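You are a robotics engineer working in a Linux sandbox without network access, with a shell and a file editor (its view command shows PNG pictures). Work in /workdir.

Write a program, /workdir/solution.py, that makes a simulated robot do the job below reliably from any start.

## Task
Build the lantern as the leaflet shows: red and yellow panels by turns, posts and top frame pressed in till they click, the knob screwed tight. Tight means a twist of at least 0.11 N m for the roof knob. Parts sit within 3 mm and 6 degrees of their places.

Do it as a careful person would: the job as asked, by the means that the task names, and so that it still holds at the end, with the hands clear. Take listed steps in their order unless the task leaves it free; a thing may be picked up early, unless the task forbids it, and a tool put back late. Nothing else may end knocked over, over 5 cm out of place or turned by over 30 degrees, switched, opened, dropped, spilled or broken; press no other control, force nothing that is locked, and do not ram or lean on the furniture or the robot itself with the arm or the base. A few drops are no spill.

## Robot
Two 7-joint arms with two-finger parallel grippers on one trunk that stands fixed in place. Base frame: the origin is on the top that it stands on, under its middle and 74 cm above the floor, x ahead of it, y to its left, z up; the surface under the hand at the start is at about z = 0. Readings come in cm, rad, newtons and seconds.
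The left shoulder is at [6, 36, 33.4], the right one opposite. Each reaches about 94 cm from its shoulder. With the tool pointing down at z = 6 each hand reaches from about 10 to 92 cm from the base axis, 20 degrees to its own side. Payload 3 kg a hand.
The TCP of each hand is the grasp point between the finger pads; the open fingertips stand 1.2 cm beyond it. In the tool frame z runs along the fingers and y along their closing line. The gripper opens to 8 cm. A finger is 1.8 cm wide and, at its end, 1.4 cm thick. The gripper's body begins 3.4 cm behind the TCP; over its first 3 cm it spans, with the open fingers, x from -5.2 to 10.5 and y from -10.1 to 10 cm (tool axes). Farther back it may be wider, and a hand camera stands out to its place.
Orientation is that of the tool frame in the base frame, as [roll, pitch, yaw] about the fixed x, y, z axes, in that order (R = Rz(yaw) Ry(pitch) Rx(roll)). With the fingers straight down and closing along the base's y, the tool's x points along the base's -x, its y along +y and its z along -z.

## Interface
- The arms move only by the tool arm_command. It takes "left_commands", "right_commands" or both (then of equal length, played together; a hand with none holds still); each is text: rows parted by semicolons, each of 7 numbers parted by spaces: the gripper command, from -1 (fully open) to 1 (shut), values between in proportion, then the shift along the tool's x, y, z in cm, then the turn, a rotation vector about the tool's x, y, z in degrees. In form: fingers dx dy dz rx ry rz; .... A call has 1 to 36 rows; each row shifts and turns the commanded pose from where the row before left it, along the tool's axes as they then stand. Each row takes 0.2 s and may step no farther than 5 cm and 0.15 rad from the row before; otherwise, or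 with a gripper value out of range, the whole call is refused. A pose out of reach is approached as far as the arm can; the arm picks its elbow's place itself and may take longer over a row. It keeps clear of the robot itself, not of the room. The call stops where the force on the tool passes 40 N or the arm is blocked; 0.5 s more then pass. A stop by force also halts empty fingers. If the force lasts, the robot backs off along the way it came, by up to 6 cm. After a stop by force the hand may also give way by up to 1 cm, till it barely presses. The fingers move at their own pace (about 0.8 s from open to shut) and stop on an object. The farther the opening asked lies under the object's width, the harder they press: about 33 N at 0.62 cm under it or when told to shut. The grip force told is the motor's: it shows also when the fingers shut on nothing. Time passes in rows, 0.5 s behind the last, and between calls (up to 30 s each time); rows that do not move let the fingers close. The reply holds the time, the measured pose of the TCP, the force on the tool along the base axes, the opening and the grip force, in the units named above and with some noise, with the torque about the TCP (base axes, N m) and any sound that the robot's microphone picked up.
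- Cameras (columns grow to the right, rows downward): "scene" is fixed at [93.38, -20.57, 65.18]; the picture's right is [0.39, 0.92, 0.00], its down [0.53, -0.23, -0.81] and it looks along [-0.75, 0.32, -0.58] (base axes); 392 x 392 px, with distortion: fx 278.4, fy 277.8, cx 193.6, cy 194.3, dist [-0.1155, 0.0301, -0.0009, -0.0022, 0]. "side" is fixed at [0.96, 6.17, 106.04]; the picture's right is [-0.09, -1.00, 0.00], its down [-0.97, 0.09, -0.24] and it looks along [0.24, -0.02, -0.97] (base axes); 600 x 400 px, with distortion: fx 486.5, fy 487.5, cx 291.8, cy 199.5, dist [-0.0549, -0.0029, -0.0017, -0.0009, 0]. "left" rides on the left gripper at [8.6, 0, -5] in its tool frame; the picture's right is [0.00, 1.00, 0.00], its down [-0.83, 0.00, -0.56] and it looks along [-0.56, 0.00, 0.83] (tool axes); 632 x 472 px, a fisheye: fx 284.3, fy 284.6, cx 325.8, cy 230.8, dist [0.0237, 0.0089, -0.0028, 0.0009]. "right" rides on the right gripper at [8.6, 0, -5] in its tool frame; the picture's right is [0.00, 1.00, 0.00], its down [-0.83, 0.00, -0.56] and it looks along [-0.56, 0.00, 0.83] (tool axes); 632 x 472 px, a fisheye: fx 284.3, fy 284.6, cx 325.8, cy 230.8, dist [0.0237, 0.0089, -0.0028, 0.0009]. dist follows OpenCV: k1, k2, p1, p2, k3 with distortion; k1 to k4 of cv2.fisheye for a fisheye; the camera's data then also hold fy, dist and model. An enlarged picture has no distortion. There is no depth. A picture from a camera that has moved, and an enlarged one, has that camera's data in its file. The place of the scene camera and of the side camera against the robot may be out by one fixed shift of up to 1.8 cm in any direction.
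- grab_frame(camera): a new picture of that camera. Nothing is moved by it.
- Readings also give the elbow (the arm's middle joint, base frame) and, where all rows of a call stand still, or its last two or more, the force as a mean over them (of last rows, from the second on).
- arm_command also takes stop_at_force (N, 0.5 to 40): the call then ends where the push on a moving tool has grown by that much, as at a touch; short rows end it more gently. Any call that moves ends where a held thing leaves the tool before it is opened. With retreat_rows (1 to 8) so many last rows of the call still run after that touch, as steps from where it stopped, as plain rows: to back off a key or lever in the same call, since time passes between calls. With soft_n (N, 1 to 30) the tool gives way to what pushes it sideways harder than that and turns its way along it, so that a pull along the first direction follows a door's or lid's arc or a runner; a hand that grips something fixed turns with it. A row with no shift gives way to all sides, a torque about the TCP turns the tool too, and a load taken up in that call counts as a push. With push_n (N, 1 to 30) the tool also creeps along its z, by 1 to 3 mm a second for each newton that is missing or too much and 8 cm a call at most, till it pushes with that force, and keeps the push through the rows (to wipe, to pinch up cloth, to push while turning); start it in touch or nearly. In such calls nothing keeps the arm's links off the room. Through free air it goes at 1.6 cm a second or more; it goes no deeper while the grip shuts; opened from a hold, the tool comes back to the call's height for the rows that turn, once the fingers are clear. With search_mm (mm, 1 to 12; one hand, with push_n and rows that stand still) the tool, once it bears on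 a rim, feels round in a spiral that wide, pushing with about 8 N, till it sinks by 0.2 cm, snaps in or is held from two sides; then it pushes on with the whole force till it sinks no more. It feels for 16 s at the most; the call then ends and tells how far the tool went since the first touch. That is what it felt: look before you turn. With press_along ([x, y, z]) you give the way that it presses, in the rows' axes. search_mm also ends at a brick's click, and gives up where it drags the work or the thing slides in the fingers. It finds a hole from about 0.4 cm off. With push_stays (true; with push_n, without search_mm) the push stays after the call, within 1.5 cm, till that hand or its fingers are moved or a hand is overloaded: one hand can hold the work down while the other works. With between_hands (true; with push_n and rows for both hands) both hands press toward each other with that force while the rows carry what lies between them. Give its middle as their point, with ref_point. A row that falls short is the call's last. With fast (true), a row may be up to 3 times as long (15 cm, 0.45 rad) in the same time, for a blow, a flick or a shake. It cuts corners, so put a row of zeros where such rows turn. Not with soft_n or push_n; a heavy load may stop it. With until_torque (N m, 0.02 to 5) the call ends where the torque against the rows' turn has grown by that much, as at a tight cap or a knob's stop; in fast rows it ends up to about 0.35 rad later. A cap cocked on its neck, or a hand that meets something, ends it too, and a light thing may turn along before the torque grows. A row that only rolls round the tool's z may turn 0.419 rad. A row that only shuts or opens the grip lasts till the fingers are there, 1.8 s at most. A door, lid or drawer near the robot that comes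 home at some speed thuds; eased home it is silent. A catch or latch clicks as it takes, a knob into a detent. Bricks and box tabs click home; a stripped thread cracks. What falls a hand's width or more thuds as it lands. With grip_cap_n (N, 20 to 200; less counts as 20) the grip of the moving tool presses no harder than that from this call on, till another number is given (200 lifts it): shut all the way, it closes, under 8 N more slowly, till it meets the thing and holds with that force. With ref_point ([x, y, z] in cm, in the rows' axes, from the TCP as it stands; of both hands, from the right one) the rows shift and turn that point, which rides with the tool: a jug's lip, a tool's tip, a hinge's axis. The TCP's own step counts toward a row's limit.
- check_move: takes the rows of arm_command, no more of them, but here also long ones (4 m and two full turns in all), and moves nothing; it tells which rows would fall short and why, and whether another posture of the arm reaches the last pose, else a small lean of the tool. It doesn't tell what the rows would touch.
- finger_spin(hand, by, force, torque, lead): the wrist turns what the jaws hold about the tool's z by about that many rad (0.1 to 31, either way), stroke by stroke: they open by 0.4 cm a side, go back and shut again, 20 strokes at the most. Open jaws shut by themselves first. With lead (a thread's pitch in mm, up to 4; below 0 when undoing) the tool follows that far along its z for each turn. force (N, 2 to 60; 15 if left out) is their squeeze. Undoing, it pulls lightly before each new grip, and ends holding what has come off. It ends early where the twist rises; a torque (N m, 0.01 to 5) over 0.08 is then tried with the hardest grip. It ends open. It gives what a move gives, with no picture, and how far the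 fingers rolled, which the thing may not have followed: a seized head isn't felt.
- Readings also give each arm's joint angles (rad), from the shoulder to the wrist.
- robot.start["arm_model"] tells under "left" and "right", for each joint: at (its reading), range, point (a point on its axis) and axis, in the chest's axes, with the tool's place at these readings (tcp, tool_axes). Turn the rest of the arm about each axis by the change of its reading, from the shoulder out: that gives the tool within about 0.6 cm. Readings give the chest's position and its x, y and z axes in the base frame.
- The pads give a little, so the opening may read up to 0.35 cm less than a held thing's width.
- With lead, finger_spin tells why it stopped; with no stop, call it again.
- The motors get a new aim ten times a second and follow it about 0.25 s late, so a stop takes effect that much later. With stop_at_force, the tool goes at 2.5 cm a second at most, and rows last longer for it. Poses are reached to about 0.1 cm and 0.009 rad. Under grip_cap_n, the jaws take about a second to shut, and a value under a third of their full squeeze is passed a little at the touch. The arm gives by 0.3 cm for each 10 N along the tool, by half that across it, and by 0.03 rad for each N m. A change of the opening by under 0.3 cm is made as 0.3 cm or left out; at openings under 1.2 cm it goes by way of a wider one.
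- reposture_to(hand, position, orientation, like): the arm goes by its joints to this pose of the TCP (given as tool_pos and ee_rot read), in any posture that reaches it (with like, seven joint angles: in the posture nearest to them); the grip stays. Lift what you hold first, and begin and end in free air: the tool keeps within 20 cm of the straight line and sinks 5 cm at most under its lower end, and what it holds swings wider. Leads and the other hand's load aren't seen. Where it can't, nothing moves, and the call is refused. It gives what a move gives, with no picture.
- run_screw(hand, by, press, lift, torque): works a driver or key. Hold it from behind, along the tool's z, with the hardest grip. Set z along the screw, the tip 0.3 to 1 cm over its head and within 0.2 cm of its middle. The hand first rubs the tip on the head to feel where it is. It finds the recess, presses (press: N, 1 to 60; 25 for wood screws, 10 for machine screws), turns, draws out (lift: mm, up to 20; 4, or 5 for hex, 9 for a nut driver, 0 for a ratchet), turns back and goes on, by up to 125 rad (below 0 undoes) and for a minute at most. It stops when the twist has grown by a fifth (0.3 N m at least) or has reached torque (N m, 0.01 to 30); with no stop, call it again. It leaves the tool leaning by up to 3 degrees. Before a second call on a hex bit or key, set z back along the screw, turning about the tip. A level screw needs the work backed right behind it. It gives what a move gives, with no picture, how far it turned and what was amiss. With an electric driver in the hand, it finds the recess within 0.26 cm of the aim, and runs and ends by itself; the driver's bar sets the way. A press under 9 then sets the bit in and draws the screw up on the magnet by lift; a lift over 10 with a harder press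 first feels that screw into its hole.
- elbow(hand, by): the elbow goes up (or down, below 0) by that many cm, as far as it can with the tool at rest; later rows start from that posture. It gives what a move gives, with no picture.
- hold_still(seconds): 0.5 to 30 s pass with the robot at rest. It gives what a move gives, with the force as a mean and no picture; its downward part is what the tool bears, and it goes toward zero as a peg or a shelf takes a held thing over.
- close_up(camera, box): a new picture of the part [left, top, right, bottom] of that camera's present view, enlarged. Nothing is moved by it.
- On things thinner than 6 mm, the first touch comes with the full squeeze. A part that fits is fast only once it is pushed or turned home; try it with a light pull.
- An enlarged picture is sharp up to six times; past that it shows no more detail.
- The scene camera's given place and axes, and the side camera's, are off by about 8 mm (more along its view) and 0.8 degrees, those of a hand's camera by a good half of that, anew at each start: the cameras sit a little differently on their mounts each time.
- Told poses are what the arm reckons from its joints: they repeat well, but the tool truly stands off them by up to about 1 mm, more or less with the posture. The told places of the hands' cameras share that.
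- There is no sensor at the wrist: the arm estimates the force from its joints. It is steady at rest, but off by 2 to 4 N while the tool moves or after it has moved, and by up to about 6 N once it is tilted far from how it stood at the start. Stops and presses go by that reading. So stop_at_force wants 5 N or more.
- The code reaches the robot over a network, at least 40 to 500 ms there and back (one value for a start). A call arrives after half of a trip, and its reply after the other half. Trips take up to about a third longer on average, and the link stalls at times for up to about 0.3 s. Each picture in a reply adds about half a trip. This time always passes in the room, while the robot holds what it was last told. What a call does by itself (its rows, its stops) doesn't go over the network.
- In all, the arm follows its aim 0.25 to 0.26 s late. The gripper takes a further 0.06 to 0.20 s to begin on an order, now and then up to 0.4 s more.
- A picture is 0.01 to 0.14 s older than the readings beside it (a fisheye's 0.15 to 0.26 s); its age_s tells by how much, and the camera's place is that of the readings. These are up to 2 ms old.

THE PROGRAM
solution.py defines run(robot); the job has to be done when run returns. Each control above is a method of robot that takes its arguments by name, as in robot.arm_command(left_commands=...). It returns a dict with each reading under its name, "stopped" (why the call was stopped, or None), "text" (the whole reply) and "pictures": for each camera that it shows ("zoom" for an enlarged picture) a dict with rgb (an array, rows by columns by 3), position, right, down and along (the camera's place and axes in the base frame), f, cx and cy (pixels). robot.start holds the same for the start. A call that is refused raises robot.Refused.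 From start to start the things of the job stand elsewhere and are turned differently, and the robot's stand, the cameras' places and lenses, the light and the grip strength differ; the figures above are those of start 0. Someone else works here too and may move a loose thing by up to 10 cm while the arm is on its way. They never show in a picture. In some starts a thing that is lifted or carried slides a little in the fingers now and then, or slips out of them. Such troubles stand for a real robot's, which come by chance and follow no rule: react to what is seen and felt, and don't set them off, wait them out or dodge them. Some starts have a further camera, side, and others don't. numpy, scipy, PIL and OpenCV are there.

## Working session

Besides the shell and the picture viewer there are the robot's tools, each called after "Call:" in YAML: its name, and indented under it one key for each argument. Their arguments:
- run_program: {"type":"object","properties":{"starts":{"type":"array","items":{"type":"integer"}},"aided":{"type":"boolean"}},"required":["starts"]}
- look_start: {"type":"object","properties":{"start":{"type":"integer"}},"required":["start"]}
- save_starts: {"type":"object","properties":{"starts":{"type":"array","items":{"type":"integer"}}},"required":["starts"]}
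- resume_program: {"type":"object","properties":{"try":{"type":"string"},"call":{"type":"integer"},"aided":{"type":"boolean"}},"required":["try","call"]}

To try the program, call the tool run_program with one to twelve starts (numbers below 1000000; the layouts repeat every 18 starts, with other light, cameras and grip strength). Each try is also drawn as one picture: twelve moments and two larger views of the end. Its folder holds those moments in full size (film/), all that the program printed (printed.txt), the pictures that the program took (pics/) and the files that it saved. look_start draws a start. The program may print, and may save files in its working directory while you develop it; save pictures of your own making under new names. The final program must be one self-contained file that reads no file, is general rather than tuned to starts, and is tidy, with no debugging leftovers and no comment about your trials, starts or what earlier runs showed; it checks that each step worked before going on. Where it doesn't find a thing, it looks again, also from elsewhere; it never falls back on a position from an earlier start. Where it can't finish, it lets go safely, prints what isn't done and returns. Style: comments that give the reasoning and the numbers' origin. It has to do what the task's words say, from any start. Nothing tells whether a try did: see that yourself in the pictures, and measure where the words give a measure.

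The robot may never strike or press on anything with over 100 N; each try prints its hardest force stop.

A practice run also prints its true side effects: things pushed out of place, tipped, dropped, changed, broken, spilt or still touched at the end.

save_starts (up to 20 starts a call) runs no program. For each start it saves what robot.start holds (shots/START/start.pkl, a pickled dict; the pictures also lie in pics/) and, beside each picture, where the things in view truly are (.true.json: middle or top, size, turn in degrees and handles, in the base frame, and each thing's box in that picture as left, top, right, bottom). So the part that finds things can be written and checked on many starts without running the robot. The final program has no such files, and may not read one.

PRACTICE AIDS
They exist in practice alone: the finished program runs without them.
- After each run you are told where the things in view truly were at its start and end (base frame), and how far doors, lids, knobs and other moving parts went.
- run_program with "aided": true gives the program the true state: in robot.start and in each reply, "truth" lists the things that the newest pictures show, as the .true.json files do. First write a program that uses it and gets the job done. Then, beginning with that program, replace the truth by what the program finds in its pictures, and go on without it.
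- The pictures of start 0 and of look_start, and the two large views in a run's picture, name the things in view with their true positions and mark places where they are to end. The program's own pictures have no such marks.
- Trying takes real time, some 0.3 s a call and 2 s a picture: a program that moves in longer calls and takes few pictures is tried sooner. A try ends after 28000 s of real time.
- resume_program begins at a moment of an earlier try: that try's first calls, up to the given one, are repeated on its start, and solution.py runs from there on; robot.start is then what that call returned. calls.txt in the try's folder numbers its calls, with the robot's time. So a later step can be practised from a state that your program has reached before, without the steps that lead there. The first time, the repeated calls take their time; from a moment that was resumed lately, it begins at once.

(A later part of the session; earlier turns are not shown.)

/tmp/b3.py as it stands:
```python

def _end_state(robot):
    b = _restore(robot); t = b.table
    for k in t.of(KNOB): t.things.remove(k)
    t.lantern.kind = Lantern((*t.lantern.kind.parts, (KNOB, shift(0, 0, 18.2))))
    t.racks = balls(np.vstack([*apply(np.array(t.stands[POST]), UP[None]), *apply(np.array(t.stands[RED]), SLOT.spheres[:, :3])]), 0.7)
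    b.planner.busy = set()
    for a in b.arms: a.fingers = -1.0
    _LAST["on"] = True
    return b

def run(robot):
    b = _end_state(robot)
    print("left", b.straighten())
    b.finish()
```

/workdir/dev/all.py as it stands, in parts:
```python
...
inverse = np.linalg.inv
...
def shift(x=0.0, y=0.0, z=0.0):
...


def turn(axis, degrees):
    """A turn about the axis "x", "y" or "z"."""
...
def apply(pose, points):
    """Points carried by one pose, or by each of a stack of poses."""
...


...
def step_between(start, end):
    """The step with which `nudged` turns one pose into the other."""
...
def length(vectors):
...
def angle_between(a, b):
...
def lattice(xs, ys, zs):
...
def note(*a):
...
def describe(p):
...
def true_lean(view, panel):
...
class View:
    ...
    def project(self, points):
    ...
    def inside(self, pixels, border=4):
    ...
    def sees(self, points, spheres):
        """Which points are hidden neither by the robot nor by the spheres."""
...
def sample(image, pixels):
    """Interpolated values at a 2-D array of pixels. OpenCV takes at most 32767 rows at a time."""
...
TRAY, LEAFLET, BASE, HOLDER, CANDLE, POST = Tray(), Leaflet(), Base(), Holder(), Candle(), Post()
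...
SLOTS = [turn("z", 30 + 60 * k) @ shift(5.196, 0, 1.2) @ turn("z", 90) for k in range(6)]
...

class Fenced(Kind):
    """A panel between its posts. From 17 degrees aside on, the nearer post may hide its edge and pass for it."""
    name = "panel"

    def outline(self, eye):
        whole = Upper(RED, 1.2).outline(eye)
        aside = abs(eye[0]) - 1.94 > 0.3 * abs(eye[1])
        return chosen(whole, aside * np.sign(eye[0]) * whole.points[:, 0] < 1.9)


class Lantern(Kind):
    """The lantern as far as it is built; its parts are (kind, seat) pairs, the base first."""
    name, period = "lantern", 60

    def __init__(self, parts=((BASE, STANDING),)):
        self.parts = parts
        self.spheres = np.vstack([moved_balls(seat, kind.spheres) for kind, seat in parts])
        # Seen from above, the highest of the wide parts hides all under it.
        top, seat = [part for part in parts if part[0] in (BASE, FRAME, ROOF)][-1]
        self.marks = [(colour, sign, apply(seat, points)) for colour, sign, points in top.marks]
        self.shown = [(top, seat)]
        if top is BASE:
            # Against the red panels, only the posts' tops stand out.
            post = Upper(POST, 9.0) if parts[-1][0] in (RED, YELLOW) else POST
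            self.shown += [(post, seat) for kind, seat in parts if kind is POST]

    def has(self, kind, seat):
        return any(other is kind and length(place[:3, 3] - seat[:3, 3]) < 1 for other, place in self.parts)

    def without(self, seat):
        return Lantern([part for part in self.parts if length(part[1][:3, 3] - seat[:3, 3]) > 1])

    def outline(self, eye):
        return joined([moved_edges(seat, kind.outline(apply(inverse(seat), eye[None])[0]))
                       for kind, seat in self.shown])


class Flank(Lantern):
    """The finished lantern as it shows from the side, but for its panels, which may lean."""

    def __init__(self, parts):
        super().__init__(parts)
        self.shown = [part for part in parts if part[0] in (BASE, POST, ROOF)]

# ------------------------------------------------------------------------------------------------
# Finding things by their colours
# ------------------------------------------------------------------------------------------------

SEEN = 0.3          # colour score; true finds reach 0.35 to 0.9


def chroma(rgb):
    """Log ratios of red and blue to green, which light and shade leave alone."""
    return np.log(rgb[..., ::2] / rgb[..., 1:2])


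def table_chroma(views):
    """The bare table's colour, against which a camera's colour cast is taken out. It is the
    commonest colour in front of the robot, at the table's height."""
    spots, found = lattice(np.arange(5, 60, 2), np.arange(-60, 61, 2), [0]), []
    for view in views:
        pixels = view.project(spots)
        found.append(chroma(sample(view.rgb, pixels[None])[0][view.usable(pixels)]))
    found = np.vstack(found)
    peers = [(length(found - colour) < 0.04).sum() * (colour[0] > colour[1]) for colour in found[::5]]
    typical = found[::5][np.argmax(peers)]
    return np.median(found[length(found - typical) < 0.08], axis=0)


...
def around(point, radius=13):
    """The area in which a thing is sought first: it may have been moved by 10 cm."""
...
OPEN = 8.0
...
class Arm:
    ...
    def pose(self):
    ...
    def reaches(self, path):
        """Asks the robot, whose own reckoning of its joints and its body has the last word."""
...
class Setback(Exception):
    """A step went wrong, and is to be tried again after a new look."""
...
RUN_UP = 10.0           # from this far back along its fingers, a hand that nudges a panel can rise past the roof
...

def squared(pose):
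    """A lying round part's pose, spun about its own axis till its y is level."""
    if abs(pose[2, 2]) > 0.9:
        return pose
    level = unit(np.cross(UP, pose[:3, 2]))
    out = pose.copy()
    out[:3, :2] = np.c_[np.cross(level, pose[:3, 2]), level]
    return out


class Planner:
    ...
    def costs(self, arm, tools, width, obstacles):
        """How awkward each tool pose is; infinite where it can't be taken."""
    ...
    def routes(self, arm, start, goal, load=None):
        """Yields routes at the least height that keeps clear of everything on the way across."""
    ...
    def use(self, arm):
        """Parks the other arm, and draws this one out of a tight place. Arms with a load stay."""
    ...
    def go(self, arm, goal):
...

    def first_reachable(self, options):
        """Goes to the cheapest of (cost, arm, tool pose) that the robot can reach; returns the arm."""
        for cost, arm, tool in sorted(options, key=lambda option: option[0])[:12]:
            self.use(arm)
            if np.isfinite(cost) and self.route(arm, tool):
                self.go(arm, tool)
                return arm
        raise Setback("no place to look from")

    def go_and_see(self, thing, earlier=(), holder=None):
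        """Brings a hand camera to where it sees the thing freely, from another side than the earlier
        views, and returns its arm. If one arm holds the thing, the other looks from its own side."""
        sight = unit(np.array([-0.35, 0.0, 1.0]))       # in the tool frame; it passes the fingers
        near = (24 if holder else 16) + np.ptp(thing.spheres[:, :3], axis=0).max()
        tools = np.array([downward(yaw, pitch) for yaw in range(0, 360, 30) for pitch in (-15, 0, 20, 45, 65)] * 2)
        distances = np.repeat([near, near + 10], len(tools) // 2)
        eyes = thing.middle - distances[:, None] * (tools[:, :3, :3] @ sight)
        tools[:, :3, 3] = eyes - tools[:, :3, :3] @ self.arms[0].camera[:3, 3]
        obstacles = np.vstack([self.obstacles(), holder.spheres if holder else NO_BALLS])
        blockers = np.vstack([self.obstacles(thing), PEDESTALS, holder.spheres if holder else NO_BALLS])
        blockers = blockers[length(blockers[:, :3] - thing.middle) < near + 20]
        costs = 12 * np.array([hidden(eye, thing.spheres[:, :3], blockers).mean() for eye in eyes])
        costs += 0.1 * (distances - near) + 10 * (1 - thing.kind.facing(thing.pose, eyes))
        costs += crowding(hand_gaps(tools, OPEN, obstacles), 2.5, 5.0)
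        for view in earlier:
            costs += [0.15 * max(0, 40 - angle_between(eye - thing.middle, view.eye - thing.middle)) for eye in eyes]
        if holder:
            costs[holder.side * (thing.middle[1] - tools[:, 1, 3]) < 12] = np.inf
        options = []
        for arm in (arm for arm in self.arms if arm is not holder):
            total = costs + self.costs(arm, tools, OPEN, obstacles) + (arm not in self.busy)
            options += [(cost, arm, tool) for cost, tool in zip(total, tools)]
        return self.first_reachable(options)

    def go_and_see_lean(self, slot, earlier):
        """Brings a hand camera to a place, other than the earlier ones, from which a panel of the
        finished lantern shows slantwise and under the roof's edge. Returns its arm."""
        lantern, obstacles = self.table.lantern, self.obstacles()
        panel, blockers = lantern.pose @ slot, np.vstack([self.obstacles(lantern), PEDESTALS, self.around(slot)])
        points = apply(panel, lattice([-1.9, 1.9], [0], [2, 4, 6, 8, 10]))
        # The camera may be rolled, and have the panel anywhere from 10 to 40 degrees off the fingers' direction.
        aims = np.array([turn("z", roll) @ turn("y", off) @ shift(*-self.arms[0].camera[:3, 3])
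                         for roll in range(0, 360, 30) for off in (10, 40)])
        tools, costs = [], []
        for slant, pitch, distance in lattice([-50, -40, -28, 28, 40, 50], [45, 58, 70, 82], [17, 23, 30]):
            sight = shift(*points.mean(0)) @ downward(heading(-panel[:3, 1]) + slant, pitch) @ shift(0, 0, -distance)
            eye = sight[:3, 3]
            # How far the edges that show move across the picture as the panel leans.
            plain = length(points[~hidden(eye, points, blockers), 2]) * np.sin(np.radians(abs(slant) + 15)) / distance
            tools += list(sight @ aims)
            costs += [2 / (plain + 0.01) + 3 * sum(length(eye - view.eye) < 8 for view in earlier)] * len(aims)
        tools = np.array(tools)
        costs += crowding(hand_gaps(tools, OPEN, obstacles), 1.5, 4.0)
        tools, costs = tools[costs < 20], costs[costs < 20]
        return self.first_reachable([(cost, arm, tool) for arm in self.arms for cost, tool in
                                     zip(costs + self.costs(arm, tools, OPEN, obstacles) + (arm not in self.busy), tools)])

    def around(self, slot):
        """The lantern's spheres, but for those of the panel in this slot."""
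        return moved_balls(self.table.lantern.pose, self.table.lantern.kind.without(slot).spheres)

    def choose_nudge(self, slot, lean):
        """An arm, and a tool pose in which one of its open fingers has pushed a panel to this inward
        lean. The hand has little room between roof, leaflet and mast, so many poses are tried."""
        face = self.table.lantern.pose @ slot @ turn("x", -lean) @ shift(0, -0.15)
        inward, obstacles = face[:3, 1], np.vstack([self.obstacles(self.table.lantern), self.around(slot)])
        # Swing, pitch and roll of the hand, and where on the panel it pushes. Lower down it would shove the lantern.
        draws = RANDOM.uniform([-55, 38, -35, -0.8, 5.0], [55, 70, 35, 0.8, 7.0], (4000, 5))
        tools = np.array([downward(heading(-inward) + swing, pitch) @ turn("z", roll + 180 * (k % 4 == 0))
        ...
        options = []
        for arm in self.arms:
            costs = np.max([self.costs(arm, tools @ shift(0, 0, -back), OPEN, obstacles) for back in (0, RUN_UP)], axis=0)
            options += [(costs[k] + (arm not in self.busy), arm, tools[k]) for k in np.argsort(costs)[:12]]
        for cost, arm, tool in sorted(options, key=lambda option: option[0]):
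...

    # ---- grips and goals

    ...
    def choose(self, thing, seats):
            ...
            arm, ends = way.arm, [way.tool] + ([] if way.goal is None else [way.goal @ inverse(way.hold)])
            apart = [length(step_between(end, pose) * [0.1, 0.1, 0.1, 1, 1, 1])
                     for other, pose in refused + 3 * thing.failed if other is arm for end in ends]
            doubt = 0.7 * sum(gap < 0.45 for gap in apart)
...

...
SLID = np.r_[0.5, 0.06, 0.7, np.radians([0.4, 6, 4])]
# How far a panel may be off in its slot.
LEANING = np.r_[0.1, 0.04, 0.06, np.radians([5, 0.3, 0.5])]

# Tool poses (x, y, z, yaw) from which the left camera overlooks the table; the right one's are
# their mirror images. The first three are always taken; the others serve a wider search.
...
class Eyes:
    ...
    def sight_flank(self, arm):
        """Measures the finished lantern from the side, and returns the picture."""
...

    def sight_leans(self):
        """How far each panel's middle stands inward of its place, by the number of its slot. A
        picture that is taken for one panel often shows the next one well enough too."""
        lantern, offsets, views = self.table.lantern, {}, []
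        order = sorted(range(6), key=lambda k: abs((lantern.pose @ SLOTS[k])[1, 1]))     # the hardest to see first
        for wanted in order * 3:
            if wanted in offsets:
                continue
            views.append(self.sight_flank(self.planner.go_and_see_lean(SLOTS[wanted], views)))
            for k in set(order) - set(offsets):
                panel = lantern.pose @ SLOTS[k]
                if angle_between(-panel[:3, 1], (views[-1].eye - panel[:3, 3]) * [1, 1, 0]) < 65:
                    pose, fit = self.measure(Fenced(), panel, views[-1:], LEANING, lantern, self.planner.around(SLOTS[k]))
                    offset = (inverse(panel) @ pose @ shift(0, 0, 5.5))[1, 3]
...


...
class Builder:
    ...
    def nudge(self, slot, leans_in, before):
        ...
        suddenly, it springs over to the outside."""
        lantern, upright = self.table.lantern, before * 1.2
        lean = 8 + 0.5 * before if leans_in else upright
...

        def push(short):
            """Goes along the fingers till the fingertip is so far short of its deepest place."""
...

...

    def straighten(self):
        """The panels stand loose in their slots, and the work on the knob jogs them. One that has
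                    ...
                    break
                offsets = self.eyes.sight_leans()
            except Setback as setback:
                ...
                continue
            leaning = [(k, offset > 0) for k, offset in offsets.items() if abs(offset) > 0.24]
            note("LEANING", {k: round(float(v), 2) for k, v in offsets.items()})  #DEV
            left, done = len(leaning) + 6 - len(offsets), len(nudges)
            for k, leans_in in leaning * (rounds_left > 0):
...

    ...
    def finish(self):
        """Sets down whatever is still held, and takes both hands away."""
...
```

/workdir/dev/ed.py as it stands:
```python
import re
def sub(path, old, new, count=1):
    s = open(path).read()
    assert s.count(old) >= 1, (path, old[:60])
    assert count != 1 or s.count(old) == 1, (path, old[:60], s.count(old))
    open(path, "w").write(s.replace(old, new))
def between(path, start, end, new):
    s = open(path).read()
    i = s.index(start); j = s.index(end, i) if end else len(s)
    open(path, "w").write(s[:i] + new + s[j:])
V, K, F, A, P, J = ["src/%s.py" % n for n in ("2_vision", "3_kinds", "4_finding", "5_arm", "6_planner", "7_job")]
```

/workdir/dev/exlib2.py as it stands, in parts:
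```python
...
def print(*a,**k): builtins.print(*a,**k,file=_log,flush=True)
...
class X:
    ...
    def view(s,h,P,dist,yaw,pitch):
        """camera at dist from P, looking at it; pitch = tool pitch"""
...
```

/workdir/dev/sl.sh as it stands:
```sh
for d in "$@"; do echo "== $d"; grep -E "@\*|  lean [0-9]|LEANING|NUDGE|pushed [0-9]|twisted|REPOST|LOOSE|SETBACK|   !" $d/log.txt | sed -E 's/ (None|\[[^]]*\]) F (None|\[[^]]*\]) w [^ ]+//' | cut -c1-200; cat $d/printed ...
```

```bash
cd /workdir; cat > /tmp/e3.py <<'E'
exec(open("dev/ed.py").read())
between(K, "class Fenced(Kind):", "class Lantern(Kind):", "")
between(K, "class Flank(Lantern):", None, '''class Flank(Lantern):
    """What shows of the finished lantern from the side, and has no play."""

    def __init__(self, parts):
        super().__init__(parts)
        self.shown = [part for part in parts if part[0] in (BASE, POST)]


def lean_shown(view, panel, blockers):
    """How far a panel in the finished lantern leans inward, or None if the picture doesn't tell.

    Posts and frame crowd its edges, so all leans are tried for the one that puts the long sides
    of its painted field on the plainest step from bright to dark."""
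    leans, slides, heights = np.arange(-6, 6.1, 0.25), np.arange(-0.21, 0.22, 0.03), np.linspace(1.8, 10.4, 30)
    poses = np.array([[panel @ shift(slide) @ turn("x", -lean) for slide in slides] for lean in leans])

    def sides(outside):
        return apply(poses, lattice([-1.94 - outside, 1.94 + outside], [-0.15], heights))

    def red(outside):
        return sample(view.rgb, view.project(sides(outside)).reshape(-1, 60, 2))[..., 0].reshape(*poses.shape[:2], 60)

    field, rim = np.minimum(red(-0.16), red(-0.08)), np.maximum(red(0.08), red(0.16))
    seen = np.array([view.sees(points, blockers) & view.inside(view.project(points))
                     for points in sides(0.08)[:, len(slides) // 2]])
    scores = (np.clip((field - rim) / np.median(field), 0, 0.5) * seen[:, None]).sum(2).max(1)
    best = np.argmax(scores)
    note("   scan", leans[best], scores[best], scores[np.abs(leans - leans[best]) >= 2].max() / scores[best], seen[best].sum(), "TRUE", true_lean(view, panel))  #DEV
    plain = scores[best] > 7 and scores[np.abs(leans - leans[best]) >= 2].max() < 0.87 * scores[best]
    return leans[best] if plain else None
''')
between(P, "    def first_reachable(self, options):", "    def go_and_see(self, thing", '''    def first_reachable(self, options, run_up=0.0):
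        """Goes to the cheapest of (cost, arm, tool pose) that the robot can reach, or to so far
        before it. Poses like a refused one are passed over. Returns the arm and the pose."""
        refused = []
        for cost, arm, tool in sorted(options, key=lambda option: option[0]):
            if not np.isfinite(cost) or len(refused) == 16:
                break
            if all(other is not arm or unlikeness(tool, pose) > 0.3 for other, pose in refused):
                self.use(arm)
                before = tool @ shift(0, 0, -run_up)
                if any(arm.reaches([*path, tool]) for path in self.routes(arm, arm.pose, before)):
                    note("FIRST", round(cost, 1), len(refused), arm.name, describe(tool))  #DEV
                    self.go(arm, before)
                    return arm, tool
                note(" first?", round(cost, 1), arm.name, describe(tool), arm.link.readings["text"][:170])  #DEV
                refused.append((arm, tool))
        raise Setback("no hand gets there")

''')
sub(P, "        return self.first_reachable(options)\n", "        return self.first_reachable(options)[0]\n")
sub(P, "apart = [length(step_between(end, pose) * [0.1, 0.1, 0.1, 1, 1, 1])\n                     for other, pose in refused + 3 * thing.failed if other is arm for end in ends]",
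       "apart = [unlikeness(end, pose) for other, pose in refused + 3 * thing.failed if other is arm for end in ends]")
sub(P, "def squared(pose):", '''def unlikeness(one, other):
    """How far two tool poses are apart, in rad and dm."""
    return length(step_between(one, other) * [0.1, 0.1, 0.1, 1, 1, 1])


def squared(pose):''')
sub(P, "lattice([-50, -40, -28, 28, 40, 50], [45,", "lattice([-54, -46, -38, 38, 46, 54], [45,")
sub(P, "np.sin(np.radians(abs(slant) + 15)) / distance", "np.sin(np.radians(abs(slant))) / distance")
between(P, "        return self.first_reachable([(cost, arm, tool) for arm in self.arms for cost, tool in", "    def around(self, slot):", '''        options = []
        for arm in self.arms:
            total = costs + self.costs(arm, tools, OPEN, obstacles) + (arm not in self.busy)
            options += [(cost, arm, tool) for cost, tool in zip(total, tools)]
        return self.first_reachable(options)[0]

''')
between(P, "    def choose_nudge(self, slot, lean):", "        face = self", '''    def go_to_nudge(self, slot, lean):
        """Brings a hand before a panel. Returns its arm, and the tool pose in which one of the open
        fingers has pushed the panel to this inward lean. There is little room between roof, leaflet
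        and mast, so many poses are tried."""
''')
between(P, "            options += [(costs[k] + (arm not in self.busy), arm, tools[k]) for k in np.argsort(costs)[:12]]", "    # ---- grips and goals", '''            options += [(cost + (arm not in self.busy), arm, tool) for cost, tool in zip(costs, tools)]
        return self.first_reachable(options, RUN_UP)

''')
sub(J, '''# How far a panel may be off in its slot.
LEANING = np.r_[0.1, 0.04, 0.06, np.radians([5, 0.3, 0.5])]

''', '')
between(J, "    def sight_leans(self):", "\n\n# ----", '''    def sight_leans(self):
        """How far each panel leans inward, by the number of its slot. A picture that is taken for
        one panel may show the next one well enough too."""
        lantern, leans, views = self.table.lantern, {}, []
        for wanted in (k for k in list(range(6)) * 3 if k not in leans):
            views.append(self.sight_flank(self.planner.go_and_see_lean(SLOTS[wanted], views)))
            for k, panel in enumerate(lantern.pose @ np.array(SLOTS)):
                if k not in leans and 30 < angle_between(-panel[:3, 1], (views[-1].eye - panel[:3, 3]) * [1, 1, 0]) < 62:
                    lean = lean_shown(views[-1], panel, self.planner.around(SLOTS[k]) * [1, 1, 1, 0.85])
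                    if lean is not None:
                        leans[k] = lean
        return leans
''')
between(J, "        lantern, upright = self.table.lantern, before * 1.2", "        def push(short):", '''        # A fingertip reaches about 0.15 cm, or 1.5 degrees, farther than the hand's boxes have it.
        lantern, lean = self.table.lantern, 6.5 + 0.6 * before if leans_in else -1.5 + before
        arm, tool = self.planner.go_to_nudge(slot, lean)
        deepest = inverse(lantern.pose) @ tool
        self.eyes.sight_flank(arm)
        tool, inward = lantern.pose @ deepest, (lantern.pose @ slot)[:3, 1]

''')
sub(J, "offsets = self.eyes.sight_leans()", "leans = self.eyes.sight_leans()")
sub(J, "leaning = [(k, offset > 0) for k, offset in offsets.items() if abs(offset) > 0.24]", "leaning = [(k, lean > 0) for k, lean in leans.items() if not -1.7 < lean < 2.4]")
sub(J, "{k: round(float(v), 2) for k, v in offsets.items()}", "{k: float(v) for k, v in leans.items()}")
sub(J, "6 - len(offsets)", "6 - len(leans)")
E
python3 /tmp/e3.py; cat dev/b2.txt > /tmp/b3.py; cat >> /tmp/b3.py <<'E'

def run(robot):
    b = _end_state(robot)
    print("left", b.straighten())
    b.finish()
    for _ in range(4): robot.hold_still(seconds=30)
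    note("LEANING after 2 min", b.eyes.sight_leans())
    b.finish()
E
python3 dev/build.py resume 048_start153 952 /tmp/b3.py; sed -i 's/  lean \[0-9\]|/  scan |FIRST|first\\?|/' dev/sl.sh
```

```text
2802 lines
```

Call:
resume_program:
  try: "048_start153"
  call: 1142
  aided: true

```text
start 153: the program ran to its end; ended at 2644 s after 487 calls; force stops 0; side effects: none; picture: runs/052_start153/film.png
truly, at the start (base frame, cm): lantern base middle [27.5, 5.7, 1.2], turned -88.0 degrees; candle holder middle [9.4, 20.1, 1.4], turned -74.0 degrees; battery candle middle [12.9, -0.9, 3.5], turned -32.0 degrees; fish panel middle [19.4, 40.5, 6.1], turned -90.0 degrees; blossom panel middle [28.1, 40.5, 6.1], turned -90.0 degrees; fish panel middle [23.6, 40.5, 6.1], turned -90.0 degrees; blossom panel middle [32.3, 40.5, 6.1], turned -90.0 degrees; fish panel middle [36.5, 40.5, 6.1], turned -90.0 degrees; blossom panel middle [40.4, 40.5, 6.1], turned -90.0 degrees; lantern roof middle [31.5, -17.2, 2.9], turned -90.0 degrees; lantern post middle [17.5, -31.5, 6.7], turned -90.0 degrees; lantern post middle [21.7, -31.5, 6.7], turned -90.0 degrees; lantern post middle [25.9, -31.5, 6.7], turned -90.0 degrees; lantern post middle [30.1, -31.5, 6.7], turned -90.0 degrees; lantern post middle [34.3, -31.5, 6.7], turned -90.0 degrees; lantern post middle [38.5, -31.5, 6.7], turned -90.0 degrees
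truly, at the end (base frame, cm): lantern base middle [27.6, 5.9, 1.2], turned -87.0 degrees; candle holder middle [27.6, 5.9, 2.6], turned -143.0 degrees; battery candle middle [27.6, 6.0, 5.0], turned 180.0 degrees; fish panel middle [22.2, 5.8, 6.7], turned 93.0 degrees; fish panel middle [30.0, 10.6, 6.7], turned -27.0 degrees; blossom panel middle [25.0, 1.1, 6.7], turned -27.0 degrees; fish panel middle [30.7, 1.2, 6.7], turned -147.0 degrees; blossom panel middle [33.2, 6.1, 6.7], turned -87.0 degrees; lantern roof middle [27.7, 6.0, 15.9], turned 108.0 degrees; lantern post middle [22.3, 8.7, 7.3], turned 153.0 degrees; lantern post middle [27.4, 11.9, 7.3], turned -133.0 degrees; lantern post middle [22.6, 2.7, 7.3], turned 169.0 degrees; lantern post middle [32.7, 9.2, 7.3], turned 168.0 degrees; lantern post middle [33.0, 3.2, 7.3], turned 168.0 degrees; lantern post middle [27.9, 0.0, 7.3], turned -27.0 degrees; top frame middle [27.6, 5.9, 15.8], turned -147.0 degrees
Trying again: the lantern can't be made out.
Trying again: the lantern can't be made out.
Trying again: the lantern can't be made out.
Trying again: the lantern can't be made out.
Trying again: the lantern can't be made out.
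Trying again: the lantern can't be made out.
Looking again: the lantern can't be made out.
Looking again: the lantern can't be made out.
Looking again: the lantern can't be made out.
Trying again: no hand gets there.
Trying again: the lantern can't be made out.
Trying again: the lantern can't be made out.
Trying again: the lantern can't be made out.
Trying again: the lantern can't be made out.
left 5
```

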